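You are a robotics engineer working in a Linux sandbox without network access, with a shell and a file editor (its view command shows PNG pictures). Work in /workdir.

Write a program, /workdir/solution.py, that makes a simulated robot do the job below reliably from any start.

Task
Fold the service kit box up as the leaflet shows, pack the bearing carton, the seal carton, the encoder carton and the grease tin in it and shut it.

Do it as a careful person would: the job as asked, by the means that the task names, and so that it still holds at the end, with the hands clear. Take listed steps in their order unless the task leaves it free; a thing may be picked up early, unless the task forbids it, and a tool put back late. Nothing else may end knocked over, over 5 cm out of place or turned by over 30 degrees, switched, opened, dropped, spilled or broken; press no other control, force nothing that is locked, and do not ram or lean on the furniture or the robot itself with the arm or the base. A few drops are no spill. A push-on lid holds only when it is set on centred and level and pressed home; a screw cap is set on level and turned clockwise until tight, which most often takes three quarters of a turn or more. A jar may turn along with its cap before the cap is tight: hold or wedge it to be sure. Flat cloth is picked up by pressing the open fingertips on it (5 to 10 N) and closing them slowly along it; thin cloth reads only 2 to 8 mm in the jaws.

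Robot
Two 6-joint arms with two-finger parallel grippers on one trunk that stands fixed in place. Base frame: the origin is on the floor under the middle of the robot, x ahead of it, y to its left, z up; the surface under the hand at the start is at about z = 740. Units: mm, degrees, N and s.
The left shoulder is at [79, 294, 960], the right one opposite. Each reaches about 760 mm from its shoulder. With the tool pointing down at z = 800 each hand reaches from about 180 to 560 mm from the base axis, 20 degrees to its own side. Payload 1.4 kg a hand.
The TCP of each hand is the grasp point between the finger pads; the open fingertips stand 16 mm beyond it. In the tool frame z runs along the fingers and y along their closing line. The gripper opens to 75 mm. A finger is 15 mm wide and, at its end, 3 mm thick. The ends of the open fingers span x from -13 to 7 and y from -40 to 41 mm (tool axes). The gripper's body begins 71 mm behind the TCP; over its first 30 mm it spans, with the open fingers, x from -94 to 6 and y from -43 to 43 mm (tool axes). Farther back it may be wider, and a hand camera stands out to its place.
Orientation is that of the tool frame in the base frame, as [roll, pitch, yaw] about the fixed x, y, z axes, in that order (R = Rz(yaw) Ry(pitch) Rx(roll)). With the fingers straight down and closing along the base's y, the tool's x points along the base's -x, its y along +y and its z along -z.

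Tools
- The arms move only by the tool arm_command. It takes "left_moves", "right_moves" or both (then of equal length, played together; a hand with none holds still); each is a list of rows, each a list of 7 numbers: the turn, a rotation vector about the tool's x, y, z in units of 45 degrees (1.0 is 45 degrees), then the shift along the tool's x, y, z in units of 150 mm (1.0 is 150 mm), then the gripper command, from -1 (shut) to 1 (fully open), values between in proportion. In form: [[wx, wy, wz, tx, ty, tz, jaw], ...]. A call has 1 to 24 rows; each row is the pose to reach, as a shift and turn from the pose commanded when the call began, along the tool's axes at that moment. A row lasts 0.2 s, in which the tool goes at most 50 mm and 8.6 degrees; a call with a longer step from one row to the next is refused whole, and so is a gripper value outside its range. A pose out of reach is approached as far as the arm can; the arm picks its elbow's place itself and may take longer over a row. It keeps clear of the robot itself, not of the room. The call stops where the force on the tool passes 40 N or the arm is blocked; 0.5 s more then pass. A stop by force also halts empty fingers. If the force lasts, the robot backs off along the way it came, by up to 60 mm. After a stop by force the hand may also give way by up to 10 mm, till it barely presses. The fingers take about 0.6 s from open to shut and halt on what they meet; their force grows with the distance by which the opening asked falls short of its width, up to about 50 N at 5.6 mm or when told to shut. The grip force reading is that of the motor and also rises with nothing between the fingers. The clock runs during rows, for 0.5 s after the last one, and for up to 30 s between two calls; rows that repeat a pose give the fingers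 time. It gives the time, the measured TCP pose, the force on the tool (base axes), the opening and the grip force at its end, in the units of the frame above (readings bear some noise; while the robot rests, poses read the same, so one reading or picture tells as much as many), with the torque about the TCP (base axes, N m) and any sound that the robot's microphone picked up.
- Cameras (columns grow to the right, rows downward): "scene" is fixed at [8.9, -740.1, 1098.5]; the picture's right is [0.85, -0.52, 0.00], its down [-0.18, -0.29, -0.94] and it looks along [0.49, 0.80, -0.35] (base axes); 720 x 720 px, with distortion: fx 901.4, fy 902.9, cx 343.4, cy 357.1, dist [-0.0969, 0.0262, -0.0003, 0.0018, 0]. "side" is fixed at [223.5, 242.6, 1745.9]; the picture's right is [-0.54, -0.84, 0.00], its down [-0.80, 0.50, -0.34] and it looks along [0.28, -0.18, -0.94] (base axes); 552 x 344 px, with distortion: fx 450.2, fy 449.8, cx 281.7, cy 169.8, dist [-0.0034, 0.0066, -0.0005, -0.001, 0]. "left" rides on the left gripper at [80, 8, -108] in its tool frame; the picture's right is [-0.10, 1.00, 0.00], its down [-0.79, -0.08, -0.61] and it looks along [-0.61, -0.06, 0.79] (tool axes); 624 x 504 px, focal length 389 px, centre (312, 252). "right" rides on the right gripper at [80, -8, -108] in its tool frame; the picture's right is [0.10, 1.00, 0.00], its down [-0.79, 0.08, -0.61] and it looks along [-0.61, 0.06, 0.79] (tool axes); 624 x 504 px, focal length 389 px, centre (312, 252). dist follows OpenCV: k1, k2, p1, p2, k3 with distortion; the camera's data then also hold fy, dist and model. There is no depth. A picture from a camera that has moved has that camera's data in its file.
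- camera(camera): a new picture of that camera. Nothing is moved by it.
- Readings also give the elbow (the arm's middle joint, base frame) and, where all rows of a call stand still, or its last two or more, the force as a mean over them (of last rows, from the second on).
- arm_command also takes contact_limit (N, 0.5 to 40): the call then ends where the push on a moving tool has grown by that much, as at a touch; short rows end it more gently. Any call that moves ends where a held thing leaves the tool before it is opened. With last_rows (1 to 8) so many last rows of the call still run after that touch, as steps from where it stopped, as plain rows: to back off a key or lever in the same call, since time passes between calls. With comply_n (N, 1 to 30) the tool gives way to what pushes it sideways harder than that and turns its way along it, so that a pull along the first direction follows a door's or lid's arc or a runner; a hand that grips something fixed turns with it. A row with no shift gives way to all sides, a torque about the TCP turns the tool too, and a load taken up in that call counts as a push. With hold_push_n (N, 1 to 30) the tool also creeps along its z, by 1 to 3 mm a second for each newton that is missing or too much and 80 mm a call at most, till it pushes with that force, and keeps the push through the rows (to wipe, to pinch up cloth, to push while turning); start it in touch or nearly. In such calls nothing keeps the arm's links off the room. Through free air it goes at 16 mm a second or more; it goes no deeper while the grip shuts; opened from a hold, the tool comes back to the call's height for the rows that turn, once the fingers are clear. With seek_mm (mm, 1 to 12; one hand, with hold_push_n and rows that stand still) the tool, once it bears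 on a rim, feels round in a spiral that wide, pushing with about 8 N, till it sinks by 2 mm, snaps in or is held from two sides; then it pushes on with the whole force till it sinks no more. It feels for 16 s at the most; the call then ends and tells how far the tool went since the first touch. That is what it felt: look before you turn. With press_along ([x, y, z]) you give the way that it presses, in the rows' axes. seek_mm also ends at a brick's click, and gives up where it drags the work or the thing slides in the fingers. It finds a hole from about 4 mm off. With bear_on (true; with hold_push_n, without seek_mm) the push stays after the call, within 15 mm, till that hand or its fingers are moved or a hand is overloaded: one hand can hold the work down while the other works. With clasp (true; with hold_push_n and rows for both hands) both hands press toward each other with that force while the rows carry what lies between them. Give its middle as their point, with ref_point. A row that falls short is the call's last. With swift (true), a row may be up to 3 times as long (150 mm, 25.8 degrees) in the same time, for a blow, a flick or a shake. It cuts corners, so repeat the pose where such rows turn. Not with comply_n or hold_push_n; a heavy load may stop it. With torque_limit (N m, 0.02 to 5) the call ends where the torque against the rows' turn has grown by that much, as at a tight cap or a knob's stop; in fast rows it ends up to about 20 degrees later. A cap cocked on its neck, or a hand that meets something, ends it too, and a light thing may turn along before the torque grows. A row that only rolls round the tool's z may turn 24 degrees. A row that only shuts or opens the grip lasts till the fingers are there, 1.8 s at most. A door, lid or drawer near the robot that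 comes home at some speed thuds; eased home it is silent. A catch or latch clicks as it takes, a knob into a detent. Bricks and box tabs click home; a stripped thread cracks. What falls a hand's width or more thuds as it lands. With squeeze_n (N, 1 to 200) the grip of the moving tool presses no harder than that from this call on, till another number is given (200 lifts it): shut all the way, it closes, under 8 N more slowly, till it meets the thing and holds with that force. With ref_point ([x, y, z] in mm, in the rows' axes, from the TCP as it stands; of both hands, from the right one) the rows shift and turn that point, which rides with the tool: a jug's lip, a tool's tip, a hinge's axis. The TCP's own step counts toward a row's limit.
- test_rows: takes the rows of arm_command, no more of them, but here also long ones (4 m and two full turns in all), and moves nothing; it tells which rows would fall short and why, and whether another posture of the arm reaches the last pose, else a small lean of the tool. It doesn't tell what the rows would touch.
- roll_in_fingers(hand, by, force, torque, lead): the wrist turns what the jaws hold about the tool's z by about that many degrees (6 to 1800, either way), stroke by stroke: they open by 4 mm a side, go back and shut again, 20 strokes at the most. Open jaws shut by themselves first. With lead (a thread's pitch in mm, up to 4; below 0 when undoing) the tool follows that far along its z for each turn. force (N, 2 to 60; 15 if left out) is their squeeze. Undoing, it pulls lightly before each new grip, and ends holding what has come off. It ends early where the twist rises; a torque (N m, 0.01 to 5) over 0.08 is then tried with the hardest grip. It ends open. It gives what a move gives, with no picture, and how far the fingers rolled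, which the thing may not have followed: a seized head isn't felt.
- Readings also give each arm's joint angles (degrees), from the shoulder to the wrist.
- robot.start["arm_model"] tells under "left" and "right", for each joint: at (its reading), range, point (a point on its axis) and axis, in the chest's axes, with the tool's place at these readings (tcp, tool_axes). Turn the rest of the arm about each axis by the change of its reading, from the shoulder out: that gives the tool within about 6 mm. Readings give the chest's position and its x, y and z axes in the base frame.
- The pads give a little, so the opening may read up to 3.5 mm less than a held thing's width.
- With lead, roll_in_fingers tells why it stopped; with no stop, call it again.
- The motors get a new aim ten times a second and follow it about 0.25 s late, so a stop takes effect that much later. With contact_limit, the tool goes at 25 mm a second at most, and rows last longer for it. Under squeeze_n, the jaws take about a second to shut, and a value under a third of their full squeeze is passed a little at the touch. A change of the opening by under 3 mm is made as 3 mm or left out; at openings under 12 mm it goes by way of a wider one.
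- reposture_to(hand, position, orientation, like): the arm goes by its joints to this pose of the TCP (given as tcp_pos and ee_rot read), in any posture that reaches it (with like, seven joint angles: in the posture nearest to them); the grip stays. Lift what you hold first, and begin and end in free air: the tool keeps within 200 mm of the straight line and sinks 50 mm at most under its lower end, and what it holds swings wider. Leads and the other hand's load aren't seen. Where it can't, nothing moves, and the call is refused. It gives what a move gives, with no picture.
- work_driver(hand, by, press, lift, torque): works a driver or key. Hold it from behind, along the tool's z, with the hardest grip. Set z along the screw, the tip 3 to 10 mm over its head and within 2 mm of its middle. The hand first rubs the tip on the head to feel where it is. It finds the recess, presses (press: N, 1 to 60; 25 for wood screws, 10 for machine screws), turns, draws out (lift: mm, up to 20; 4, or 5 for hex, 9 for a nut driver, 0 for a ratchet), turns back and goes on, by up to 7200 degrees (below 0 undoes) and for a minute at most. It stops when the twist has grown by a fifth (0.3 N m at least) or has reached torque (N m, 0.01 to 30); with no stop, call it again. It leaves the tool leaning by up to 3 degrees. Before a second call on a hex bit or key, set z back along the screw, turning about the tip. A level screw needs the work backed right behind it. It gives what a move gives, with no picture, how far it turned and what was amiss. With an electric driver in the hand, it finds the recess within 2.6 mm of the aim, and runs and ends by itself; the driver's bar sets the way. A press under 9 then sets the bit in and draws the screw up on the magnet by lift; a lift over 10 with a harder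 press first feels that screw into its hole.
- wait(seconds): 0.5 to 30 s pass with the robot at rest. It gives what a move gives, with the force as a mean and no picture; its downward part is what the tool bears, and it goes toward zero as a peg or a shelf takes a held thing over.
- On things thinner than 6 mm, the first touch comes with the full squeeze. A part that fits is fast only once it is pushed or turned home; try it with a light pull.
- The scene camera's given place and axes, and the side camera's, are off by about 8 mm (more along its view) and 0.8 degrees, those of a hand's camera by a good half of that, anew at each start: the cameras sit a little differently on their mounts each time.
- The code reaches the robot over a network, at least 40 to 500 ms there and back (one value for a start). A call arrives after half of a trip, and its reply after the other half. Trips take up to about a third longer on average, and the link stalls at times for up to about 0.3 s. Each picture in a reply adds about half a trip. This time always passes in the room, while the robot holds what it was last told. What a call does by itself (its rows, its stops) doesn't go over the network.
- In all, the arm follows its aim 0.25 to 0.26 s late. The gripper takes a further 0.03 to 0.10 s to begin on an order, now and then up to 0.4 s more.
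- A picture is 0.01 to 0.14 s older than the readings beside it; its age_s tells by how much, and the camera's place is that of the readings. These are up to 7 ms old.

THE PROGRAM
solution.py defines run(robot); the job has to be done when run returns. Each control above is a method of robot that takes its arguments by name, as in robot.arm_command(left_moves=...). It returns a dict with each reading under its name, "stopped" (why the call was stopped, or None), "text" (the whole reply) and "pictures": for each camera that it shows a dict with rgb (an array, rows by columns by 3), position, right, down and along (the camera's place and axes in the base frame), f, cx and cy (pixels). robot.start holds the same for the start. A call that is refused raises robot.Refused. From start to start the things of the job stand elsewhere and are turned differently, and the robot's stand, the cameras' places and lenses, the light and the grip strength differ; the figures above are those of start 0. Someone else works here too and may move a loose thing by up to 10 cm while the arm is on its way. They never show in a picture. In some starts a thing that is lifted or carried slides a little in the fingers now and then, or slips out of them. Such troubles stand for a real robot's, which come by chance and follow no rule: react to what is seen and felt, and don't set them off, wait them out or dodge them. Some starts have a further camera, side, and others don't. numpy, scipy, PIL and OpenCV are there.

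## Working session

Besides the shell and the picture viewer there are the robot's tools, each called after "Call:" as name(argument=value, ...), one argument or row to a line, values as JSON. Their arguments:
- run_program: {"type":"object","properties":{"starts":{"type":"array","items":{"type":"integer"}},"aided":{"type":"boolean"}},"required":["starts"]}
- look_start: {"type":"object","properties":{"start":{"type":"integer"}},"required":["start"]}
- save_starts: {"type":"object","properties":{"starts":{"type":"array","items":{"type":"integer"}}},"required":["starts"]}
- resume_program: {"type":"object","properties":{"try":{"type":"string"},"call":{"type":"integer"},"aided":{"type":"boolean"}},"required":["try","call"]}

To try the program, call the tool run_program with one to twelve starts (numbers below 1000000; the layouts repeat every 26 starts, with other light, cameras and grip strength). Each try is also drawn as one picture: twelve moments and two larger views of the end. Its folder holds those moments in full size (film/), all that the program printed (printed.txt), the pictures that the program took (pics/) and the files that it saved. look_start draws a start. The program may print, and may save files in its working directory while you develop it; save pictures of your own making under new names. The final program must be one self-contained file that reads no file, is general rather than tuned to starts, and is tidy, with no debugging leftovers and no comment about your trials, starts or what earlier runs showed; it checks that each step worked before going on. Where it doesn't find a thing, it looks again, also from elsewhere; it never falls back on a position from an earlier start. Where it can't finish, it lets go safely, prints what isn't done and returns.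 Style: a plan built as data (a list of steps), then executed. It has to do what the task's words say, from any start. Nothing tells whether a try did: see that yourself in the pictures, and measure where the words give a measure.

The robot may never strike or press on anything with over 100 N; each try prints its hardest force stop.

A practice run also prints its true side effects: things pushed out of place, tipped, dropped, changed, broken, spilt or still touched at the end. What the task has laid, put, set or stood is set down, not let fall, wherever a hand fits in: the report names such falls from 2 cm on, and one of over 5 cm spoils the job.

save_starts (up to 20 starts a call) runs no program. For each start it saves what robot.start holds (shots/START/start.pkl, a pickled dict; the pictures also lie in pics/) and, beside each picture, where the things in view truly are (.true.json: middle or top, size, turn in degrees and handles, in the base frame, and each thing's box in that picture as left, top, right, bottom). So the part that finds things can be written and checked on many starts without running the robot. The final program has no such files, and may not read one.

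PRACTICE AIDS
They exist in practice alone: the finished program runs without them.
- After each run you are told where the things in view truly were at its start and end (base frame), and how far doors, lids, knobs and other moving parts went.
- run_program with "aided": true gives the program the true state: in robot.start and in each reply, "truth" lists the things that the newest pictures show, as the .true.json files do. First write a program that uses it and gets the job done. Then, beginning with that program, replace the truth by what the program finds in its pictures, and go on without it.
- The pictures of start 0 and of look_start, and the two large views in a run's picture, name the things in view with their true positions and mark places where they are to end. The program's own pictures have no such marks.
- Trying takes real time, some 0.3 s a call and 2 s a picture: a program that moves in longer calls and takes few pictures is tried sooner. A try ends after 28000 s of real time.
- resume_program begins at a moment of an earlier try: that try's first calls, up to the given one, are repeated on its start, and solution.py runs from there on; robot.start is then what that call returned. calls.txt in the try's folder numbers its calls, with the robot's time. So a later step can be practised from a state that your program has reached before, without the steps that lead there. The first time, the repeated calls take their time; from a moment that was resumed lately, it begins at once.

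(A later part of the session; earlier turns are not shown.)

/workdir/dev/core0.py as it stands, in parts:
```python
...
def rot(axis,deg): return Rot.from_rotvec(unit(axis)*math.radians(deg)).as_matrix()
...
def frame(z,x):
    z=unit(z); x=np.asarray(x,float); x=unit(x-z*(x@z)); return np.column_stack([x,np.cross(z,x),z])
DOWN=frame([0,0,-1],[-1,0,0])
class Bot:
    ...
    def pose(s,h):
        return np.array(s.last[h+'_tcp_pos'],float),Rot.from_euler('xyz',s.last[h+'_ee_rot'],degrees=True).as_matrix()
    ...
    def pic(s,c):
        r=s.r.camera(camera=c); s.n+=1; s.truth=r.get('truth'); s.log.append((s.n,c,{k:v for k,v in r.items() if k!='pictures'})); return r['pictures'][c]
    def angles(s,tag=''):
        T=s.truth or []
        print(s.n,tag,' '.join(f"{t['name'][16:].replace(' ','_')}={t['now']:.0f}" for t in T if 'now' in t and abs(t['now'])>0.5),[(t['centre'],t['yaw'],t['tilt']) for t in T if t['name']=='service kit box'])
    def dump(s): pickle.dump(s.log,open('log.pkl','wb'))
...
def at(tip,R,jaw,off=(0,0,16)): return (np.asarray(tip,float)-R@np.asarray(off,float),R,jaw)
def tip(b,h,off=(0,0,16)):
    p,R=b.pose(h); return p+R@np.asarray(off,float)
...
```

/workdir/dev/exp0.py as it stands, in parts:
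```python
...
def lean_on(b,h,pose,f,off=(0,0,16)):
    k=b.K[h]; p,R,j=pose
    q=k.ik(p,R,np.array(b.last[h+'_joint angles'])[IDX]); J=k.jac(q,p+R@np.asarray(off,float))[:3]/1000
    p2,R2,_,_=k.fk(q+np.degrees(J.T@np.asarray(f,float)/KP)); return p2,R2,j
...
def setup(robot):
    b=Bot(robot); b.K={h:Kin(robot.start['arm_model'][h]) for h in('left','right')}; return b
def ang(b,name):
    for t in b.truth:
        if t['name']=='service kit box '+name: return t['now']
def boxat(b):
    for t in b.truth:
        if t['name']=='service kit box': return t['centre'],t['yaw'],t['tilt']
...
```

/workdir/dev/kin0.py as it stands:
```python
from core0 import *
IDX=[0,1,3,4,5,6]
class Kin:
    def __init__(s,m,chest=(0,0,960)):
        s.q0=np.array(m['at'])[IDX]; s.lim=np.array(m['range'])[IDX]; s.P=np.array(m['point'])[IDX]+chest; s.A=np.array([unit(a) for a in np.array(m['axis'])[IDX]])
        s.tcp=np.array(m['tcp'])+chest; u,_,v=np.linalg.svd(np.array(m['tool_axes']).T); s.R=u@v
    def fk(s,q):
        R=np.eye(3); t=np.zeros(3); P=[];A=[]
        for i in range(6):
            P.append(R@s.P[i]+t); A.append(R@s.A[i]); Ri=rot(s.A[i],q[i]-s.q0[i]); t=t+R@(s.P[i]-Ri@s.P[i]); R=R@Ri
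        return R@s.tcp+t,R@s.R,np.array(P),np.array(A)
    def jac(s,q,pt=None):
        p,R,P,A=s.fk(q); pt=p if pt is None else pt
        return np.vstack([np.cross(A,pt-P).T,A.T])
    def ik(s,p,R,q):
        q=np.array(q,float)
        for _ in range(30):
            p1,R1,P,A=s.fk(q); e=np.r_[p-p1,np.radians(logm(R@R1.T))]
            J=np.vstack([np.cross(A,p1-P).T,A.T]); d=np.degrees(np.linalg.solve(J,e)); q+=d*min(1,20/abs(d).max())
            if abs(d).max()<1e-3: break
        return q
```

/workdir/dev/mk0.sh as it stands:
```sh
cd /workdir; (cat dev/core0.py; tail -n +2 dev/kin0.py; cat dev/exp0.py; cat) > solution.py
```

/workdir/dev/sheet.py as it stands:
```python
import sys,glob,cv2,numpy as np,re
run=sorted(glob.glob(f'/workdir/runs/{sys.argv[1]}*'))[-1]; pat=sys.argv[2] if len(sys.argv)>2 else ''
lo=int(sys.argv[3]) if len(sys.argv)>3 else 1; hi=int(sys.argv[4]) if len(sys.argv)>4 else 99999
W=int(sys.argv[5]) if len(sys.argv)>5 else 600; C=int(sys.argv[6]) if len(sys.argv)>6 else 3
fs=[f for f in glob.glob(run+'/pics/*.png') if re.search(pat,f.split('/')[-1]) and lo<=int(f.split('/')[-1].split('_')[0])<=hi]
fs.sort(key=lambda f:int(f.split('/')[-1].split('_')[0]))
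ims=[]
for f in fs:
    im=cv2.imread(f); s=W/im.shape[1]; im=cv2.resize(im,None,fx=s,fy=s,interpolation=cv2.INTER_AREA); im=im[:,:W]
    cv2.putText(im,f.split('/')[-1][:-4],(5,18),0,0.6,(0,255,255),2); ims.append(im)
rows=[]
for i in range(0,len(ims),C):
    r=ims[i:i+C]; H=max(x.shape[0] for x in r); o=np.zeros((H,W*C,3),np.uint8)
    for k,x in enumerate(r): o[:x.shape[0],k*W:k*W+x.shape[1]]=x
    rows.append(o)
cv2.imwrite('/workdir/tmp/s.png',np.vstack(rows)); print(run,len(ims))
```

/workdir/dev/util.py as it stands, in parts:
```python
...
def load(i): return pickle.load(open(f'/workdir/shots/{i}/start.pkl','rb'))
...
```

Call:
run_program(
  starts=[17],
  aided=true,
)

```text
start 17: the program ran to its end; ended at 30 s after 20 calls; force stops 0; side effects: none; picture: runs/015_start17/film.png
truly, at the start (base frame, mm): service kit box middle [391.0, -77.0, 741.0], turned 0.0 degrees; bearing carton middle [302.0, -438.0, 748.0], turned 109.0 degrees; service kit box inside top [391.0, -75.0, 743.0], turned 0.0 degrees; seal carton middle [438.0, -441.0, 748.0], turned -105.0 degrees; encoder carton middle [551.0, 367.0, 749.0], turned 67.0 degrees; grease tin middle [265.0, 311.0, 749.0], turned 45.0 degrees; service kit box left back ear middle [273.0, 31.0, 741.0], turned to 0.0 degrees (shut 90.0, open 0.0); service kit box left lid wing middle [284.0, 138.0, 741.0], turned to 0.0 degrees (shut 90.0, open 0.0); service kit box back wall middle [391.0, 31.0, 741.0], turned to -0.0 degrees (shut 90.0, open 0.0); service kit box left side middle [272.0, -76.0, 741.0], turned to 0.0 degrees (shut 90.0, open 0.0); service kit box lid middle [391.0, 134.0, 741.0], turned to 0.0 degrees (shut 90.0, open 0.0); service kit box left front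 ear middle [272.0, -184.0, 741.0], turned to -0.0 degrees (shut 90.0, open 0.0); service kit box front wall middle [390.0, -185.0, 741.0], turned to -0.0 degrees (shut 90.0, open 0.0); service kit box wall top middle [390.0, -215.0, 741.0], turned to -0.0 degrees (shut 90.0, open 0.0); service kit box inner wall middle [390.0, -244.0, 741.0], turned to -0.0 degrees (shut 90.0, open 0.0); service kit box lid flap middle [391.0, 233.0, 741.0], turned to 0.0 degrees (shut 90.0, open 0.0)
truly, at the end (base frame, mm): service kit box middle [389.0, -78.0, 741.0], turned 0.0 degrees; bearing carton middle [302.0, -438.0, 748.0], turned 109.0 degrees; service kit box inside top [389.0, -76.0, 743.0], turned 0.0 degrees; seal carton middle [438.0, -441.0, 748.0], turned -105.0 degrees; encoder carton middle [551.0, 367.0, 749.0], turned 67.0 degrees; grease tin middle [265.0, 311.0, 749.0], turned 45.0 degrees; service kit box left side middle [271.0, -77.0, 747.0], turned to 12.8 degrees (shut 90.0, open 0.0); service kit box left front ear middle [271.0, -184.0, 747.0], turned to 0.0 degrees (shut 90.0, open 0.0); service kit box left back ear middle [272.0, 31.0, 747.0], turned to 0.0 degrees (shut 90.0, open 0.0); service kit box front wall middle [388.0, -186.0, 742.0], turned to 0.2 degrees (shut 90.0, open 0.0); service kit box back wall middle [389.0, 31.0, 742.0], turned to 0.0 degrees (shut 90.0, open 0.0); service kit box wall top middle [388.0, -216.0, 742.0], turned to -0.0 degrees (shut 90.0, open 0.0); service kit box inner wall middle [388.0, -245.0, 742.0], turned to -0.0 degrees (shut 90.0, open 0.0); service kit box left lid wing middle [283.0, 138.0, 742.0], turned to 0.0 degrees (shut 90.0, open 0.0); service kit box lid flap middle [391.0, 232.0, 742.0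], turned to 0.0 degrees (shut 90.0, open 0.0); service kit box right side middle [507.0, -78.0, 741.0], turned to -0.0 degrees (shut 90.0, open 0.0)
truly, parts that move: service kit box left back ear turns from 90 (shut) to 0 (open) degrees: 0 at the start, 0 to 0 on the way, 0 at the end; service kit box left lid wing turns from 90 (shut) to 0 (open) degrees: 0 at the start, 0 to 0 on the way, 0 at the end; service kit box back wall turns from 90 (shut) to 0 (open) degrees: -0 at the start, -0 to 0.1 on the way, 0 at the end; service kit box left side turns from 90 (shut) to 0 (open) degrees: 0 at the start, 0 to 41.1 on the way, 12.8 at the end; service kit box lid turns from 90 (shut) to 0 (open) degrees: 0 at the start, 0 to 0 on the way, 0 at the end; service kit box left front ear turns from 90 (shut) to 0 (open) degrees: -0 at the start, -0 to -0 on the way, 0 at the end; service kit box front wall turns from 90 (shut) to 0 (open) degrees: -0 at the start, -0 to 0.2 on the way, 0.2 at the end; service kit box wall top turns from 90 (shut) to 0 (open) degrees: -0 at the start, -0 to -0 on the way, -0 at the end
trial 10 26 16
   3 land tip [9.  2.6 0.7] lean 1.5 w 74.9 0.1 F [0.7, -0.6, 9.4] M [0.02, 0.3, -0.05] ANG 0.0 ([391.0, -77.0, 741.0], 0.0, 0)
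   4 squeeze tip [3.2 2.3 0. ] lean 1.5 w 55.0 2.5 F [-0.6, 0.02, 7.87] M [-0.07, -0.24, 0.03] ANG 0.5 ([389.0, -77.0, 741.0], 0.0, 0)
   5 press tip [ 0.   1.1 -1.4] lean 1.1 w 55.0 3.3 F [1.1, -0.6, 24.1] M [-0.1, -0.38, 0.04] ANG 0.4 ([389.0, -77.0, 741.0], 0.0, 0)
   6 S tip [-0.4  0.7 -1.6] lean 1.1 w 54.7 12.8 F [1.41, 0.93, 23.74] M [-0.08, -0.45, 0.05] ANG 0.4 ([389.0, -77.0, 741.0], 0.0, 0)
   8 6 tip [ 1.4  1.6 -0.3] lean -3.0 w 54.4 12.0 F [-1.75, 0.95, 24.52] M [-0.02, -0.94, 0.06] ANG 4.9 ([389.0, -77.0, 741.0], 0.0, 0)
   9 12 tip [ 1.6  1.8 -0. ] lean -9.0 w 54.1 10.8 F [-2.13, 1.18, 23.95] M [-0.05, -0.9, -0.06] ANG 11.2 ([389.0, -77.0, 741.0], 0.0, 0)
   10 18 tip [1.4 1.7 0.6] lean -15.3 w 53.8 9.6 F [-1.52, 0.96, 24.21] M [-0.01, -0.98, -0.03] ANG 17.7 ([389.0, -77.0, 741.0], 0.0, 0)
   11 24 tip [1.1 2.2 1.4] lean -21.2 w 52.8 10.9 F [-1.04, 2.04, 24.41] M [0.01, -0.84, -0.06] ANG 23.7 ([389.0, -77.0, 741.0], 0.0, 0)
   12 30 tip [-1.9  2.6  2.7] lean -28.0 w 48.6 15.4 F [0.07, 1.78, 23.42] M [0.0, -0.68, 0.03] ANG 29.2 ([390.0, -77.0, 741.0], 0.0, 0)
   13 36 tip [-1.1  2.   3.4] lean -33.9 w 48.6 16.0 F [-0.77, 2.62, 23.76] M [-0.03, -0.76, -0.02] ANG 35.0 ([390.0, -77.0, 741.0], 0.0, 0)
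   14 42 tip [-0.7  2.5  4. ] lean -40.2 w 48.6 15.6 F [-0.45, 2.13, 22.53] M [-0.02, -0.64, -0.06] ANG 41.1 ([390.0, -77.0, 741.0], 0.0, 0)
   17 open tip [-2.   2.2  2.7] lean -41.0 w 73.6 0.0 F [5.61, 4.02, 22.02] M [0.08, -0.58, 0.01] ANG 13.4 ([390.0, -77.0, 742.0], 0.0, 0)
   18 upright tip [-4.6  0.3 -1.3] lean 0.7 w 74.9 0.1 F [1.49, 1.05, 24.79] M [-0.14, -0.16, 0.01] ANG 9.4 ([390.0, -77.0, 742.0], 0.0, 0)
20 free left_side=13 [([389.0, -78.0, 741.0], 0.0, 0)]
```

```bash
cd /workdir; cat >> dev/exp0.py <<'E'
EZ=np.array([0,0,1.])
def boxframe(b):
    T={t['name'][16:]:t for t in b.truth if t['name'].startswith('service')}
    t=T['']; c=np.array(t['centre'],float); c[2]=743; return c,rot(EZ,t['yaw'])
def across(n,phi,beta,cam):
    a=np.cross(EZ,n); R=frame(-EZ,cam*a); R=rot(np.cross(EZ,cam*a),beta)@R; return rot(a,-phi)@R
def ratchet(b,h,name,P,n,cam,beta=0,strokes=(45,45,45,32),N=26,S=16,a=10,wait=0):
    s=-np.sign(across(n,0,beta,cam)[:,1]@n); fx=6 if beta>5 else -5 if beta<-5 else 0
    fin=lambda w:(fx,s*w/2,16); W=lambda:b.last[h+'_grip_width']
    def go(*w,**k): return b.go(**{h:list(w)},**k)
    def say(tag):
        p,R=b.pose(h); d=tip(b,h,fin(W()))-P
        print('  ',b.n,tag,'tip out %.1f z %.1f'%(d@n,d[2]),'phi %.1f'%math.degrees(math.atan2(R[:,2]@n,-R[2,2])),'w',W(),b.last[h+'_finger_force'],'F',b.last.get(h+'_mean force',b.last[h+'_ft_force']),'ANG',[ang(b,x) for x in name],boxat(b))
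    R=across(n,-2,beta,cam); t=P-a*n; mid=(fx,s*20,16)
    go(at(t+EZ*80,R,75,fin(75)),at(t+EZ*9,R,75,fin(75)),at(t-EZ,R,75,fin(75)),hold=1)
    go(lean_on(b,h,at(t,R,75,fin(75)),[0,0,-8],mid),step=5,hold=1); say('land')
    t=tip(b,h,fin(75))
    for k,top in enumerate(strokes):
        go(lean_on(b,h,at(t,R,0,fin(63 if k==0 else 55)),[0,0,-8 if k==0 else -14],mid),hold=8,squeeze_n=3); say('squeeze'); w=W(); t=tip(b,h,fin(w))
        go(lean_on(b,h,at(t,R,0,fin(w)),[0,0,-N],fin(w)),step=10,hold=1)
        go((None,None,0),hold=4,squeeze_n=S); say('S'); t=tip(b,h,fin(W()))
        for ph in (top/2,top):
            w=W(); go(*[lean_on(b,h,at(t,across(n,x,beta,cam),0,fin(w)),[0,0,-N],fin(w)) for x in np.linspace(ph-top/2,ph,5)[1:]],turn=6,hold=2); say('roll')
        if wait and k==0:
            for _ in range(3): b.r.wait(seconds=10)
            go((None,None,0),hold=1); say('waited')
        b.pic('scene'); w=W()
        go(*[lean_on(b,h,at(t,across(n,x,beta,cam),min(75,w+y),fin(min(75,w+y))),[0,0,-12],fin(min(75,w+y))) for x,y in zip(np.linspace(top,0,9)[1:],np.linspace(5,45,8))],hold=2); say('back')
    go(at(t+EZ*90,R,W(),fin(W())),hold=1); b.pic('scene'); b.angles('free')
E
bash dev/mk0.sh <<E
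def run(robot):
    b=setup(robot)
    b.go(left=[([350,330,950],DOWN,75)])
    c,B=boxframe(b)
    ratchet(b,'right',['left side'],c+B@[-91.5,-10,0],-B[:,0],1,wait=1)
    b.r.wait(seconds=30); b.pic('scene'); b.angles('later')
    b.dump()
E
```

```text
(no output)
```

Call:
run_program(
  starts=[17],
  aided=true,
)

```text
start 17: the program ran to its end; ended at 126 s after 39 calls; force stops 1, the hardest at 40 N; side effects: none; picture: runs/016_start17/film.png
truly, at the start (base frame, mm): service kit box middle [391.0, -77.0, 741.0], turned 0.0 degrees; bearing carton middle [302.0, -438.0, 748.0], turned 109.0 degrees; service kit box inside top [391.0, -75.0, 743.0], turned 0.0 degrees; seal carton middle [438.0, -441.0, 748.0], turned -105.0 degrees; encoder carton middle [551.0, 367.0, 749.0], turned 67.0 degrees; grease tin middle [265.0, 311.0, 749.0], turned 45.0 degrees; service kit box left back ear middle [273.0, 31.0, 741.0], turned to 0.0 degrees (shut 90.0, open 0.0); service kit box left lid wing middle [284.0, 138.0, 741.0], turned to 0.0 degrees (shut 90.0, open 0.0); service kit box back wall middle [391.0, 31.0, 741.0], turned to -0.0 degrees (shut 90.0, open 0.0); service kit box left side middle [272.0, -76.0, 741.0], turned to 0.0 degrees (shut 90.0, open 0.0); service kit box lid middle [391.0, 134.0, 741.0], turned to 0.0 degrees (shut 90.0, open 0.0); service kit box left front ear middle [272.0, -184.0, 741.0], turned to -0.0 degrees (shut 90.0, open 0.0); service kit box front wall middle [390.0, -185.0, 741.0], turned to -0.0 degrees (shut 90.0, open 0.0); service kit box wall top middle [390.0, -215.0, 741.0], turned to -0.0 degrees (shut 90.0, open 0.0); service kit box inner wall middle [390.0, -244.0, 741.0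], turned to -0.0 degrees (shut 90.0, open 0.0); service kit box lid flap middle [391.0, 233.0, 741.0], turned to 0.0 degrees (shut 90.0, open 0.0)
truly, at the end (base frame, mm): service kit box middle [381.0, -79.0, 741.0], turned -1.0 degrees; bearing carton middle [302.0, -438.0, 748.0], turned 109.0 degrees; service kit box inside top [381.0, -78.0, 743.0], turned -1.0 degrees; seal carton middle [438.0, -441.0, 748.0], turned -105.0 degrees; encoder carton middle [551.0, 367.0, 749.0], turned 67.0 degrees; grease tin middle [265.0, 311.0, 749.0], turned 45.0 degrees; service kit box left side middle [263.0, -77.0, 745.0], turned to 7.8 degrees (shut 90.0, open 0.0); service kit box left front ear middle [261.0, -185.0, 745.0], turned to 0.2 degrees (shut 90.0, open 0.0); service kit box left back ear middle [265.0, 30.0, 745.0], turned to 0.2 degrees (shut 90.0, open 0.0); service kit box front wall middle [379.0, -188.0, 742.0], turned to 0.3 degrees (shut 90.0, open 0.0); service kit box back wall middle [383.0, 29.0, 742.0], turned to 0.0 degrees (shut 90.0, open 0.0); service kit box wall top middle [378.0, -218.0, 742.0], turned to -0.0 degrees (shut 90.0, open 0.0); service kit box inner wall middle [378.0, -247.0, 742.0], turned to -0.0 degrees (shut 90.0, open 0.0); service kit box lid flap middle [386.0, 230.0, 741.0], turned to 0.0 degrees (shut 90.0, open 0.0); service kit box left lid wing middle [277.0, 137.0, 742.0], turned to 0.9 degrees (shut 90.0, open 0.0); service kit box right side middle [499.0, -81.0, 742.0], turned to 0.0 degrees (shut 90.0, open 0.0)
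truly, parts that move: service kit box left back ear turns from 90 (shut) to 0 (open) degrees: 0 at the start, 0 to 0.2 on the way, 0.2 at the end; service kit box left lid wing turns from 90 (shut) to 0 (open) degrees: 0 at the start, 0 to 0.9 on the way, 0.9 at the end; service kit box back wall turns from 90 (shut) to 0 (open) degrees: -0 at the start, -0 to 0.7 on the way, 0 at the end; service kit box left side turns from 90 (shut) to 0 (open) degrees: 0 at the start, 0 to 24.1 on the way, 7.8 at the end; service kit box lid turns from 90 (shut) to 0 (open) degrees: 0 at the start, 0 to 0 on the way, 0 at the end; service kit box left front ear turns from 90 (shut) to 0 (open) degrees: -0 at the start, -0 to 0.2 on the way, 0.2 at the end; service kit box front wall turns from 90 (shut) to 0 (open) degrees: -0 at the start, -0 to 0.4 on the way, 0.3 at the end; service kit box wall top turns from 90 (shut) to 0 (open) degrees: -0 at the start, -0 to -0 on the way, -0 at the end
oll tip out -1.1 z 1.4 phi 21.6 w 53.8 10.0 F [-1.16, 1.33, 22.79] ANG [24.1] ([388.0, -77.0, 741.0], -1.0, 0)
   stopped: stopped in row 4 (right hand): the force on the tool passed its limit at 40 N (the readings are from after the stop); the commanded pose is now the measured one
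   8 roll tip out 6.0 z 7.6 phi 31.8 w 49.3 0.1 F [2.5, 2.4, 0.0] ANG [9.9] ([389.0, -77.0, 741.0], 0.0, 0)
   9 waited tip out 22.6 z 16.3 phi 30.6 w 0.0 26.0 F [-0.59, -0.37, 0.19] ANG [9.9] ([389.0, -77.0, 741.0], 0.0, 0)
   11 back tip out 14.7 z 0.1 phi 3.6 w 44.2 0.0 F [-2.63, 1.69, 20.32] ANG [2.1] ([389.0, -77.0, 745.0], 0.0, 2)
   12 squeeze tip out 15.4 z -0.4 phi -0.6 w 35.8 7.3 F [-2.11, 0.72, 21.46] ANG [2.1] ([389.0, -77.0, 745.0], 0.0, 2)
   14 S tip out 19.5 z -2.8 phi -0.2 w 35.5 15.4 F [0.21, 0.25, 30.12] ANG [2.1] ([389.0, -77.0, 745.0], 0.0, 2)
   15 roll tip out 18.3 z 1.6 phi 20.0 w 11.2 0.0 F [1.36, 1.93, 25.19] ANG [2.0] ([389.0, -77.0, 745.0], -1.0, 2)
   16 roll tip out 16.5 z 3.6 phi 44.3 w 0.0 11.0 F [1.91, 3.13, 21.63] ANG [2.0] ([388.0, -77.0, 745.0], -1.0, 2)
   18 back tip out 18.3 z 0.0 phi 0.2 w 45.1 0.1 F [-0.99, 0.86, 19.35] ANG [2.0] ([388.0, -77.0, 745.0], -1.0, 2)
   19 squeeze tip out 23.7 z -0.2 phi -3.1 w 33.9 4.6 F [1.59, 0.6, 20.16] ANG [1.7] ([385.0, -77.0, 744.0], -1.0, 2)
   21 S tip out 24.2 z -1.8 phi -2.2 w 33.6 15.3 F [-1.23, -0.99, 28.95] ANG [1.7] ([385.0, -77.0, 744.0], -1.0, 2)
   22 roll tip out 25.6 z 1.1 phi 20.6 w 10.9 0.1 F [1.51, 1.51, 24.54] ANG [1.7] ([385.0, -77.0, 744.0], -1.0, 2)
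   23 roll tip out 22.0 z 3.8 phi 44.0 w 0.0 0.1 F [1.37, 2.75, 21.16] ANG [1.7] ([384.0, -78.0, 744.0], -1.0, 2)
   25 back tip out 23.1 z -0.1 phi 0.0 w 44.5 0.1 F [-0.96, 0.99, 18.58] ANG [1.7] ([384.0, -78.0, 744.0], -1.0, 2)
   26 squeeze tip out 27.0 z -0.2 phi -3.1 w 33.3 3.6 F [0.98, 0.35, 19.83] ANG [1.7] ([382.0, -78.0, 744.0], -1.0, 2)
   28 S tip out 27.3 z -2.8 phi -2.2 w 33.0 15.2 F [-2.68, -1.03, 29.19] ANG [1.7] ([382.0, -78.0, 744.0], -1.0, 2)
   29 roll tip out 28.6 z 0.4 phi 14.4 w 10.9 0.1 F [0.35, 1.69, 26.58] ANG [1.6] ([382.0, -78.0, 744.0], -1.0, 2)
   30 roll tip out 25.5 z 2.6 phi 31.1 w 0.3 0.0 F [0.7, 1.97, 23.88] ANG [1.6] ([382.0, -78.0, 744.0], -1.0, 2)
   32 back tip out 26.1 z 0.0 phi 0.2 w 44.8 0.0 F [-0.77, 1.02, 18.26] ANG [1.6] ([382.0, -78.0, 744.0], -1.0, 2)
34 free left_side=8 left_lid_wing=1 [([381.0, -79.0, 741.0], -1.0, 0)]
35 later left_side=8 left_lid_wing=1 [([381.0, -79.0, 741.0], -1.0, 0)]
```

```bash
cd /workdir; head -5 runs/016*/printed.txt; python3 - <<E
import pickle
L=pickle.load(open('runs/016_start17/log.pkl','rb'))
for n,c,r in L[6:8]:
    print(n); print('\n'.join(l for l in r['text'].split('\n') if not l.startswith('left') and not l.startswith('chest'))[:900])
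E
python3 dev/sheet.py 015 'right|scene' 1 16 600 3
```

```text
   3 land tip out -9.0 z 0.7 phi -1.5 w 74.9 0.1 F [1.4, 0.1, 8.0] ANG [0.0] ([391.0, -77.0, 741.0], 0.0, 0)
   4 squeeze tip out -2.4 z 0.4 phi -1.4 w 55.0 4.7 F [-1.73, -1.41, 8.27] ANG [0.1] ([388.0, -77.0, 741.0], -1.0, 0)
   6 S tip out 0.3 z -1.6 phi -1.1 w 54.7 15.0 F [0.63, 0.04, 23.93] ANG [0.0] ([388.0, -77.0, 741.0], -1.0, 0)
   7 roll tip out -1.1 z 1.4 phi 21.6 w 53.8 10.0 F [-1.16, 1.33, 22.79] ANG [24.1] ([388.0, -77.0, 741.0], -1.0, 0)
   stopped: stopped in row 4 (right hand): the force on the tool passed its limit at 40 N (the readings are from after the stop); the commanded pose is now the measured one
7
time: 16.4
right_tcp_pos: [281.5, -84.9, 769.2]
right_ee_rot: [158.4, -0.5, -89.8]
right_ft_force: [-0.6, 1.4, 23.2]
right_mean force: [-1.16, 1.33, 22.79]
right_wrist_torque: [-0.02, -0.82, -0.08]
right_grip_width: 53.8
right_finger_force: 10.0
right_joint angles: [42.7, 44.6, 0.0, 96.7, 55.3, 76.0, -49.4]
right_elbow: [211.0, -161.0, 1148.0]
right joints allow a turn about the tool's z of: [180.0, -60.0]
8
time: 17.6
right_tcp_pos: [281.0, -86.8, 777.2]
right_ee_rot: [148.2, -1.4, -90.2]
right_ft_force: [2.5, 2.4, 0.0]
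right_wrist_torque: [-0.04, 0.09, -0.03]
right_grip_width: 49.3
right_finger_force: 0.1
right_joint angles: [40.1, 51.5, 0.0, 86.0, 68.5, 71.0, -53.7]
right_elbow: [233.0, -154.0, 1124.0]
right joints allow a turn about the tool's z of: [180.0, -60.0]
stops so far: 1, the hardest at 40 N
stopped in row 4 (right hand): the force on the tool passed its limit at 40 N (the readings are from after the stop); the commanded pose is now the measured one
/workdir/runs/015_start17 1
```

View /workdir/tmp/s.png

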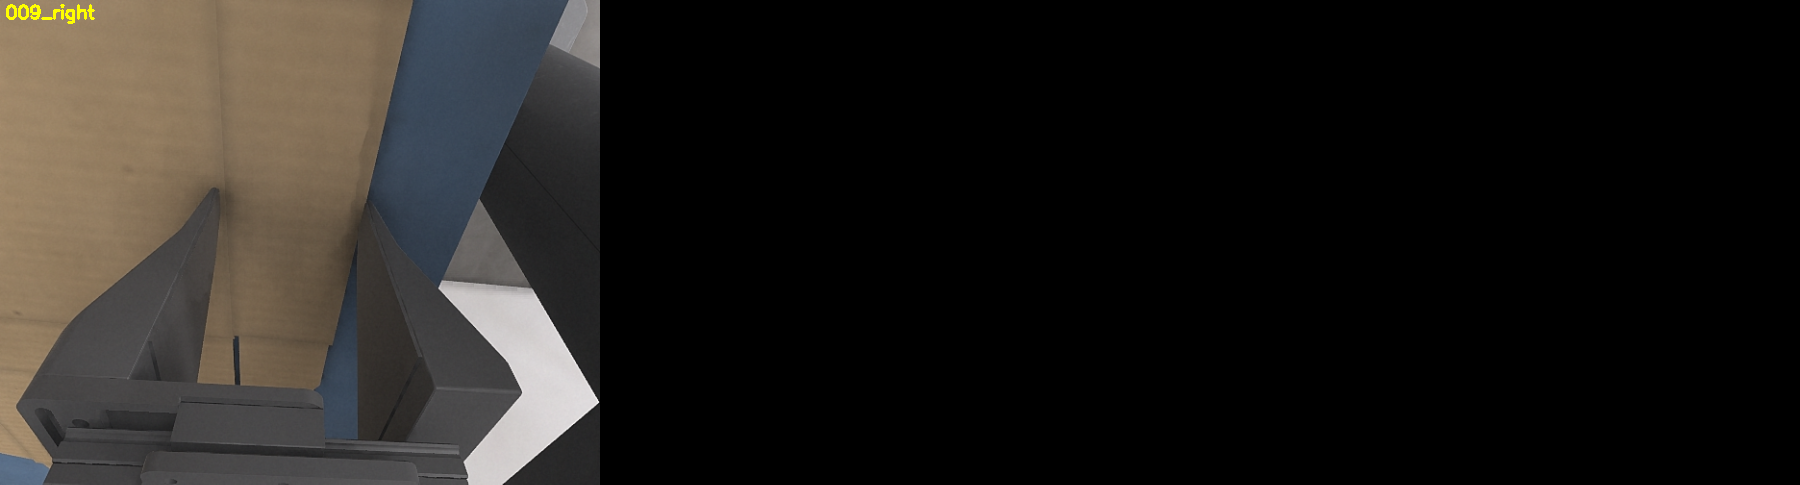

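```bash
cd /workdir; python3 - <<'E'
s=open('dev/exp0.py').read()
s=s.replace("""        for ph in (top/2,top):
            w=W(); go(*[lean_on(b,h,at(t,across(n,x,beta,cam),0,fin(w)),[0,0,-N],fin(w)) for x in np.linspace(ph-top/2,ph,5)[1:]],turn=6,hold=2); say('roll')""",
"""        for ph in np.linspace(0,top,5)[1:]:
            w=W(); r=go(*[lean_on(b,h,at(t,across(n,x,beta,cam),0,fin(w)),[0,0,-N],fin(w)) for x in np.linspace(ph-top/4,ph,5)[1:]],turn=6,hold=2); say('roll')
            if r['stopped']: return""")
open('dev/exp0.py','w').write(s)
E
bash dev/mk0.sh <<E
def run(robot):
    b=setup(robot)
    b.go(left=[([350,330,950],DOWN,75)])
    c,B=boxframe(b)
    ratchet(b,'right',['left side'],c+B@[-91.5,-10,0],-B[:,0],1,wait=1,N=15,S=15)
    b.r.wait(seconds=30); b.pic('scene'); b.angles('later')
    b.dump()
E
```

```text
(no output)
```

Call:
run_program(
  starts=[17],
  aided=true,
)

```text
start 17: the program ran to its end; ended at 137 s after 47 calls; force stops 0; side effects: none; picture: runs/017_start17/film.png
truly, at the start (base frame, mm): service kit box middle [391.0, -77.0, 741.0], turned 0.0 degrees; bearing carton middle [302.0, -438.0, 748.0], turned 109.0 degrees; service kit box inside top [391.0, -75.0, 743.0], turned 0.0 degrees; seal carton middle [438.0, -441.0, 748.0], turned -105.0 degrees; encoder carton middle [551.0, 367.0, 749.0], turned 67.0 degrees; grease tin middle [265.0, 311.0, 749.0], turned 45.0 degrees; service kit box left back ear middle [273.0, 31.0, 741.0], turned to 0.0 degrees (shut 90.0, open 0.0); service kit box left lid wing middle [284.0, 138.0, 741.0], turned to 0.0 degrees (shut 90.0, open 0.0); service kit box back wall middle [391.0, 31.0, 741.0], turned to -0.0 degrees (shut 90.0, open 0.0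); service kit box left side middle [272.0, -76.0, 741.0], turned to 0.0 degrees (shut 90.0, open 0.0); service kit box lid middle [391.0, 134.0, 741.0], turned to 0.0 degrees (shut 90.0, open 0.0); service kit box left front ear middle [272.0, -184.0, 741.0], turned to -0.0 degrees (shut 90.0, open 0.0); service kit box front wall middle [390.0, -185.0, 741.0], turned to -0.0 degrees (shut 90.0, open 0.0); service kit box wall top middle [390.0, -215.0, 741.0], turned to -0.0 degrees (shut 90.0, open 0.0); service kit box inner wall middle [390.0, -244.0, 741.0], turned to -0.0 degrees (shut 90.0, open 0.0); service kit box lid flap middle [391.0, 233.0, 741.0], turned to 0.0 degrees (shut 90.0, open 0.0)
truly, at the end (base frame, mm): service kit box middle [374.0, -77.0, 742.0], turned -2.0 degrees; bearing carton middle [302.0, -438.0, 748.0], turned 109.0 degrees; service kit box inside top [374.0, -76.0, 743.0], turned -2.0 degrees; seal carton middle [438.0, -441.0, 748.0], turned -105.0 degrees; encoder carton middle [551.0, 367.0, 749.0], turned 67.0 degrees; grease tin middle [265.0, 311.0, 749.0], turned 45.0 degrees; service kit box left side middle [256.0, -74.0, 743.0], turned to 2.9 degrees (shut 90.0, open 0.0); service kit box left front ear middle [253.0, -181.0, 743.0], turned to 0.2 degrees (shut 90.0, open 0.0); service kit box left back ear middle [260.0, 34.0, 743.0], turned to 0.2 degrees (shut 90.0, open 0.0); service kit box front wall middle [370.0, -186.0, 742.0], turned to 0.0 degrees (shut 90.0, open 0.0); service kit box back wall middle [377.0, 31.0, 741.0], turned to -0.0 degrees (shut 90.0, open 0.0); service kit box wall top middle [369.0, -215.0, 742.0], turned to -0.0 degrees (shut 90.0, open 0.0); service kit box lid flap middle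 [384.0, 232.0, 741.0], turned to -0.0 degrees (shut 90.0, open 0.0); service kit box inner wall middle [369.0, -245.0, 742.0], turned to -0.0 degrees (shut 90.0, open 0.0); service kit box left lid wing middle [274.0, 141.0, 742.0], turned to 0.3 degrees (shut 90.0, open 0.0); service kit box right side middle [492.0, -81.0, 742.0], turned to -0.0 degrees (shut 90.0, open 0.0)
truly, parts that move: service kit box left back ear turns from 90 (shut) to 0 (open) degrees: 0 at the start, 0 to 0.2 on the way, 0.2 at the end; service kit box left lid wing turns from 90 (shut) to 0 (open) degrees: 0 at the start, 0 to 0.3 on the way, 0.3 at the end; service kit box back wall turns from 90 (shut) to 0 (open) degrees: -0 at the start, -0 to 0.1 on the way, -0 at the end; service kit box left side turns from 90 (shut) to 0 (open) degrees: 0 at the start, 0 to 12.5 on the way, 2.9 at the end; service kit box lid turns from 90 (shut) to 0 (open) degrees: 0 at the start, 0 to 0 on the way, 0 at the end; service kit box left front ear turns from 90 (shut) to 0 (open) degrees: -0 at the start, -0 to 0.2 on the way, 0.2 at the end; service kit box front wall turns from 90 (shut) to 0 (open) degrees: -0 at the start, -0 to 0.1 on the way, 0 at the end; service kit box wall top turns from 90 (shut) to 0 (open) degrees: -0 at the start, -0 to -0 on the way, -0 at the end
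 0.29, 16.33] ANG [0.2] ([383.0, -78.0, 742.0], -2.0, 0)
   17 roll tip out 44.3 z 1.4 phi 10.6 w 0.0 0.1 F [-1.39, -0.3, 13.65] ANG [0.2] ([383.0, -78.0, 742.0], -2.0, 0)
   18 roll tip out 43.8 z 2.7 phi 22.2 w 0.0 0.1 F [-1.34, 0.49, 13.2] ANG [0.2] ([383.0, -78.0, 742.0], -2.0, 0)
   19 roll tip out 43.4 z 3.5 phi 33.3 w 0.0 0.0 F [-1.17, 0.48, 13.54] ANG [0.2] ([383.0, -78.0, 742.0], -2.0, 0)
   20 roll tip out 43.1 z 4.9 phi 44.8 w 0.0 0.1 F [0.16, 1.21, 13.43] ANG [0.2] ([383.0, -78.0, 742.0], -2.0, 0)
   22 back tip out 45.1 z 0.4 phi 0.3 w 45.1 0.4 F [1.89, 1.27, 11.56] ANG [0.1] ([383.0, -78.0, 742.0], -2.0, 0)
   23 squeeze tip out 47.8 z 0.3 phi -3.2 w 31.0 1.8 F [3.45, -0.35, 12.0] ANG [0.2] ([381.0, -78.0, 742.0], -2.0, 0)
   25 S tip out 49.3 z 0.5 phi -3.6 w 13.4 14.7 F [1.83, 0.7, 13.55] ANG [0.3] ([380.0, -78.0, 742.0], -2.0, 0)
   26 roll tip out 50.0 z 1.3 phi 9.9 w 0.0 13.4 F [-0.81, -1.06, 13.34] ANG [0.2] ([378.0, -77.0, 742.0], -2.0, 0)
   27 roll tip out 49.1 z 2.4 phi 22.6 w 0.0 13.7 F [-1.13, 0.53, 13.84] ANG [0.2] ([378.0, -77.0, 742.0], -2.0, 0)
   28 roll tip out 48.8 z 3.3 phi 33.8 w 0.0 12.8 F [-0.71, 0.59, 13.06] ANG [0.2] ([378.0, -77.0, 742.0], -2.0, 0)
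   29 roll tip out 48.4 z 4.6 phi 45.1 w 0.0 13.3 F [-0.07, 0.53, 13.33] ANG [0.2] ([378.0, -77.0, 742.0], -2.0, 0)
   31 back tip out 50.6 z 0.5 phi 1.5 w 45.1 0.0 F [0.86, 1.66, 13.65] ANG [0.2] ([378.0, -77.0, 742.0], -2.0, 0)
   ! 32 right hand out of reach, approached as far as the arm can: row 1 (row 1: the arm would meet the robot's body; short by 5.0 mm and 1.0 degrees)
   32 squeeze tip out 52.0 z 0.7 phi -1.5 w 35.2 0.9 F [6.7, 1.1, 6.4] ANG [0.3] ([377.0, -78.0, 742.0], -2.0, 0)
   34 S tip out 54.2 z 0.3 phi -2.0 w 12.8 11.7 F [0.67, -0.43, 14.34] ANG [0.3] ([375.0, -77.0, 742.0], -2.0, 0)
   35 roll tip out 54.3 z 1.4 phi 8.5 w 0.0 3.6 F [-0.71, -0.32, 13.4] ANG [0.3] ([374.0, -77.0, 742.0], -2.0, 0)
   36 roll tip out 53.6 z 1.8 phi 17.6 w 0.0 3.3 F [-1.85, -0.01, 13.42] ANG [0.3] ([374.0, -77.0, 742.0], -2.0, 0)
   37 roll tip out 53.4 z 2.7 phi 25.5 w 0.0 4.0 F [-1.29, 1.06, 12.98] ANG [0.3] ([374.0, -77.0, 742.0], -2.0, 0)
   38 roll tip out 53.4 z 3.2 phi 33.3 w 0.0 3.5 F [-0.85, 0.1, 12.54] ANG [0.3] ([374.0, -77.0, 742.0], -2.0, 0)
   40 back tip out 55.1 z 1.0 phi 2.9 w 45.1 0.1 F [0.87, 1.97, 10.87] ANG [0.2] ([374.0, -77.0, 742.0], -2.0, 0)
42 free left_side=3 [([374.0, -77.0, 742.0], -2.0, 0)]
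43 later left_side=3 [([374.0, -77.0, 742.0], -2.0, 0)]
```

```bash
cd /workdir; cut -c1-130 runs/017*/printed.txt | head -24
```

```text
   3 land tip out -9.5 z 1.0 phi -1.6 w 74.9 0.1 F [1.5, 1.6, 9.3] ANG [0.0] ([391.0, -77.0, 741.0], 0.0, 0)
   4 squeeze tip out -4.3 z 0.0 phi -1.6 w 57.0 2.5 F [-0.29, 1.1, 7.59] ANG [0.0] ([388.0, -77.0, 741.0], 0.0, 0)
   6 S tip out -2.5 z -0.1 phi -1.3 w 56.3 13.5 F [0.01, -0.27, 14.88] ANG [0.1] ([388.0, -77.0, 741.0], 0.0, 0)
   7 roll tip out -3.3 z 0.8 phi 10.2 w 56.0 9.6 F [-2.15, -0.56, 13.09] ANG [12.5] ([388.0, -77.0, 741.0], 0.0, 0)
   8 roll tip out 1.5 z 2.5 phi 21.8 w 39.0 0.0 F [0.24, 0.78, 12.57] ANG [2.9] ([388.0, -77.0, 741.0], -1.0, 0)
   9 roll tip out 9.8 z 4.7 phi 32.8 w 0.0 0.1 F [-1.35, -0.87, 10.85] ANG [2.9] ([382.0, -77.0, 741.0], -1.0, 0)
   10 roll tip out 7.3 z 5.0 phi 47.0 w 0.0 0.0 F [-3.41, 0.55, 12.34] ANG [2.9] ([382.0, -77.0, 741.0], -1.0, 0)
   11 waited tip out 7.3 z 5.0 phi 47.2 w 0.0 0.0 F [-1.06, 1.73, 11.69] ANG [2.9] ([382.0, -78.0, 741.0], -1.0, 0)
   13 back tip out 9.4 z -0.0 phi 2.7 w 45.1 0.1 F [0.23, 1.34, 14.06] ANG [1.3] ([382.0, -78.0, 742.0], -1.0, 0)
   14 squeeze tip out 21.6 z 0.2 phi 0.9 w 27.5 4.6 F [0.89, -0.32, 16.07] ANG [0.2] ([382.0, -78.0, 742.0], -2.0, 0)
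   16 S tip out 44.7 z 0.5 phi 0.6 w 0.3 4.0 F [-0.12, 0.29, 16.33] ANG [0.2] ([383.0, -78.0, 742.0], -2.0, 0)
   17 roll tip out 44.3 z 1.4 phi 10.6 w 0.0 0.1 F [-1.39, -0.3, 13.65] ANG [0.2] ([383.0, -78.0, 742.0], -2.0, 0)
   18 roll tip out 43.8 z 2.7 phi 22.2 w 0.0 0.1 F [-1.34, 0.49, 13.2] ANG [0.2] ([383.0, -78.0, 742.0], -2.0, 0)
   19 roll tip out 43.4 z 3.5 phi 33.3 w 0.0 0.0 F [-1.17, 0.48, 13.54] ANG [0.2] ([383.0, -78.0, 742.0], -2.0, 0)
   20 roll tip out 43.1 z 4.9 phi 44.8 w 0.0 0.1 F [0.16, 1.21, 13.43] ANG [0.2] ([383.0, -78.0, 742.0], -2.0, 0)
   22 back tip out 45.1 z 0.4 phi 0.3 w 45.1 0.4 F [1.89, 1.27, 11.56] ANG [0.1] ([383.0, -78.0, 742.0], -2.0, 0)
   23 squeeze tip out 47.8 z 0.3 phi -3.2 w 31.0 1.8 F [3.45, -0.35, 12.0] ANG [0.2] ([381.0, -78.0, 742.0], -2.0, 0)
   25 S tip out 49.3 z 0.5 phi -3.6 w 13.4 14.7 F [1.83, 0.7, 13.55] ANG [0.3] ([380.0, -78.0, 742.0], -2.0, 0)
   26 roll tip out 50.0 z 1.3 phi 9.9 w 0.0 13.4 F [-0.81, -1.06, 13.34] ANG [0.2] ([378.0, -77.0, 742.0], -2.0, 0)
   27 roll tip out 49.1 z 2.4 phi 22.6 w 0.0 13.7 F [-1.13, 0.53, 13.84] ANG [0.2] ([378.0, -77.0, 742.0], -2.0, 0)
   28 roll tip out 48.8 z 3.3 phi 33.8 w 0.0 12.8 F [-0.71, 0.59, 13.06] ANG [0.2] ([378.0, -77.0, 742.0], -2.0, 0)
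   29 roll tip out 48.4 z 4.6 phi 45.1 w 0.0 13.3 F [-0.07, 0.53, 13.33] ANG [0.2] ([378.0, -77.0, 742.0], -2.0, 0)
   31 back tip out 50.6 z 0.5 phi 1.5 w 45.1 0.0 F [0.86, 1.66, 13.65] ANG [0.2] ([378.0, -77.0, 742.0], -2.0, 0)
   ! 32 right hand out of reach, approached as far as the arm can: row 1 (row 1: the arm would meet the robot's body; short by 5.0
```

```bash
cd /workdir; bash dev/mk0.sh <<E
def run(robot):
    b=setup(robot); h='right'; name='left side'
    b.go(left=[([350,330,950],DOWN,75)])
    W=lambda:b.last[h+'_grip_width']
    def go(*w,**k): return b.go(**{h:list(w)},**k)
    for N0,S0,N in((4,6,10),(7,7.5,20),(10,7.5,26)):
        c,B=boxframe(b); P=c+B@[-91.5,-10,0]; n=-B[:,0]
        s=-np.sign(across(n,0,0,1)[:,1]@n); fin=lambda w:(0,s*w/2,16)
        R=across(n,-2,0,1); t=P-12*n; mid=(0,s*20,16)
        go(at(t+EZ*60,R,75,fin(75)),at(t+EZ*9,R,75,fin(75)),at(t-EZ,R,75,fin(75)),hold=1)
        go(lean_on(b,h,at(t,R,75,fin(75)),[0,0,-N0],mid),step=5,hold=1); out=[]
        for k in range(3):
            go(lean_on(b,h,at(P-5*n,R,0,fin(55)),[0,0,-N0],mid),hold=5,squeeze_n=S0); out.append((W(),b.last[h+'_finger_force'],b.last[h+'_mean force'][2]))
        print(N0,S0,N,out)
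        t=tip(b,h,fin(W())); go(lean_on(b,h,at(t,R,0,fin(W())),[0,0,-N],fin(W())),step=10,hold=1); out=[]
        for S in(9,12,15,18,22,26,30):
            r=go((None,None,0),hold=3,squeeze_n=S); out.append((S,W(),b.last[h+'_finger_force'],round(b.last[h+'_ft_force'][2])))
            if S==9: b.pic('right')
            if W()<40 or r['stopped']: break
        print('   ',out)
        go((None,None,70),hold=2); go(at(t+EZ*60,R,75,fin(75)),hold=1); b.pic('scene'); b.angles()
    b.dump()
E
```

```text
(no output)
```

Call:
run_program(
  starts=[17],
  aided=true,
)

```text
start 17: the program ran to its end; ended at 75 s after 50 calls; force stops 0; side effects: none; picture: runs/018_start17/film.png
truly, at the start (base frame, mm): service kit box middle [391.0, -77.0, 741.0], turned 0.0 degrees; bearing carton middle [302.0, -438.0, 748.0], turned 109.0 degrees; service kit box inside top [391.0, -75.0, 743.0], turned 0.0 degrees; seal carton middle [438.0, -441.0, 748.0], turned -105.0 degrees; encoder carton middle [551.0, 367.0, 749.0], turned 67.0 degrees; grease tin middle [265.0, 311.0, 749.0], turned 45.0 degrees; service kit box left back ear middle [273.0, 31.0, 741.0], turned to 0.0 degrees (shut 90.0, open 0.0); service kit box left lid wing middle [284.0, 138.0, 741.0], turned to 0.0 degrees (shut 90.0, open 0.0); service kit box back wall middle [391.0, 31.0, 741.0], turned to -0.0 degrees (shut 90.0, open 0.0); service kit box left side middle [272.0, -76.0, 741.0], turned to 0.0 degrees (shut 90.0, open 0.0); service kit box lid middle [391.0, 134.0, 741.0], turned to 0.0 degrees (shut 90.0, open 0.0); service kit box left front ear middle [272.0, -184.0, 741.0], turned to -0.0 degrees (shut 90.0, open 0.0); service kit box front wall middle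 [390.0, -185.0, 741.0], turned to -0.0 degrees (shut 90.0, open 0.0); service kit box wall top middle [390.0, -215.0, 741.0], turned to -0.0 degrees (shut 90.0, open 0.0); service kit box inner wall middle [390.0, -244.0, 741.0], turned to -0.0 degrees (shut 90.0, open 0.0); service kit box lid flap middle [391.0, 233.0, 741.0], turned to 0.0 degrees (shut 90.0, open 0.0)
truly, at the end (base frame, mm): service kit box middle [390.0, -79.0, 741.0], turned -1.0 degrees; bearing carton middle [302.0, -438.0, 748.0], turned 109.0 degrees; service kit box inside top [391.0, -77.0, 743.0], turned -1.0 degrees; seal carton middle [438.0, -441.0, 748.0], turned -105.0 degrees; encoder carton middle [551.0, 367.0, 749.0], turned 67.0 degrees; grease tin middle [265.0, 311.0, 749.0], turned 45.0 degrees; service kit box left side middle [272.0, -76.0, 742.0], turned to 0.1 degrees (shut 90.0, open 0.0); service kit box left front ear middle [271.0, -184.0, 742.0], turned to 0.3 degrees (shut 90.0, open 0.0); service kit box left back ear middle [274.0, 31.0, 742.0], turned to 0.1 degrees (shut 90.0, open 0.0); service kit box front wall middle [389.0, -187.0, 742.0], turned to 0.1 degrees (shut 90.0, open 0.0); service kit box back wall middle [392.0, 30.0, 741.0], turned to 0.0 degrees (shut 90.0, open 0.0); service kit box wall top middle [388.0, -217.0, 742.0], turned to -0.0 degrees (shut 90.0, open 0.0); service kit box inner wall middle [387.0, -246.0, 742.0], turned to -0.0 degrees (shut 90.0, open 0.0); service kit box left lid wing middle [287.0, 138.0, 742.0], turned to 0.0 degrees (shut 90.0, open 0.0); service kit box lid flap middle [396.0, 231.0, 742.0], turned to -0.0 degrees (shut 90.0, open 0.0); service kit box right side middle [509.0, -81.0, 742.0], turned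 to 0.0 degrees (shut 90.0, open 0.0)
truly, parts that move: service kit box left back ear turns from 90 (shut) to 0 (open) degrees: 0 at the start, 0 to 0.1 on the way, 0.1 at the end; service kit box left lid wing turns from 90 (shut) to 0 (open) degrees: 0 at the start, 0 to 0 on the way, 0 at the end; service kit box back wall turns from 90 (shut) to 0 (open) degrees: -0 at the start, -0 to 0.1 on the way, 0 at the end; service kit box left side turns from 90 (shut) to 0 (open) degrees: 0 at the start, 0 to 2.4 on the way, 0.1 at the end; service kit box lid turns from 90 (shut) to 0 (open) degrees: 0 at the start, -0.1 to 0 on the way, -0.1 at the end; service kit box left front ear turns from 90 (shut) to 0 (open) degrees: -0 at the start, -0 to 0.3 on the way, 0.3 at the end; service kit box front wall turns from 90 (shut) to 0 (open) degrees: -0 at the start, -0 to 0.1 on the way, 0.1 at the end; service kit box wall top turns from 90 (shut) to 0 (open) degrees: -0 at the start, -0 to -0 on the way, -0 at the end
4 6 10 [(49.3, 4.5, 5.19), (49.3, 4.2, 5.49), (49.3, 4.0, 5.85)]
    [(9, 46.4, 6.4, 11), (12, 42.2, 8.9, 10), (15, 41.6, 13.5, 10), (18, 41.3, 14.7, 11), (22, 34.6, 19.6, 12)]
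16   [([394.0, -77.0, 742.0], 0.0, 0)]
7 7.5 20 [(50.6, 6.7, 7.45), (47.7, 7.7, 7.79), (47.7, 7.1, 8.22)]
    [(9, 47.7, 7.7, 19), (12, 47.4, 11.2, 20), (15, 47.4, 11.6, 19), (18, 47.4, 15.7, 18), (22, 47.0, 20.3, 20), (26, 40.3, 23.9, 19), (30, 39.7, 27.0, 19)]
33   [([393.0, -78.0, 741.0], -1.0, 0)]
10 7.5 26 [(55.0, 5.0, 8.81), (55.0, 4.3, 9.23), (50.2, 7.4, 10.24)]
    [(9, 50.2, 7.6, 24), (12, 50.2, 7.5, 24), (15, 49.9, 15.7, 24), (18, 49.9, 14.8, 24), (22, 49.9, 21.2, 24), (26, 49.6, 26.9, 24), (30, 49.6, 26.7, 23)]
50   [([390.0, -79.0, 741.0], -1.0, 0)]
```

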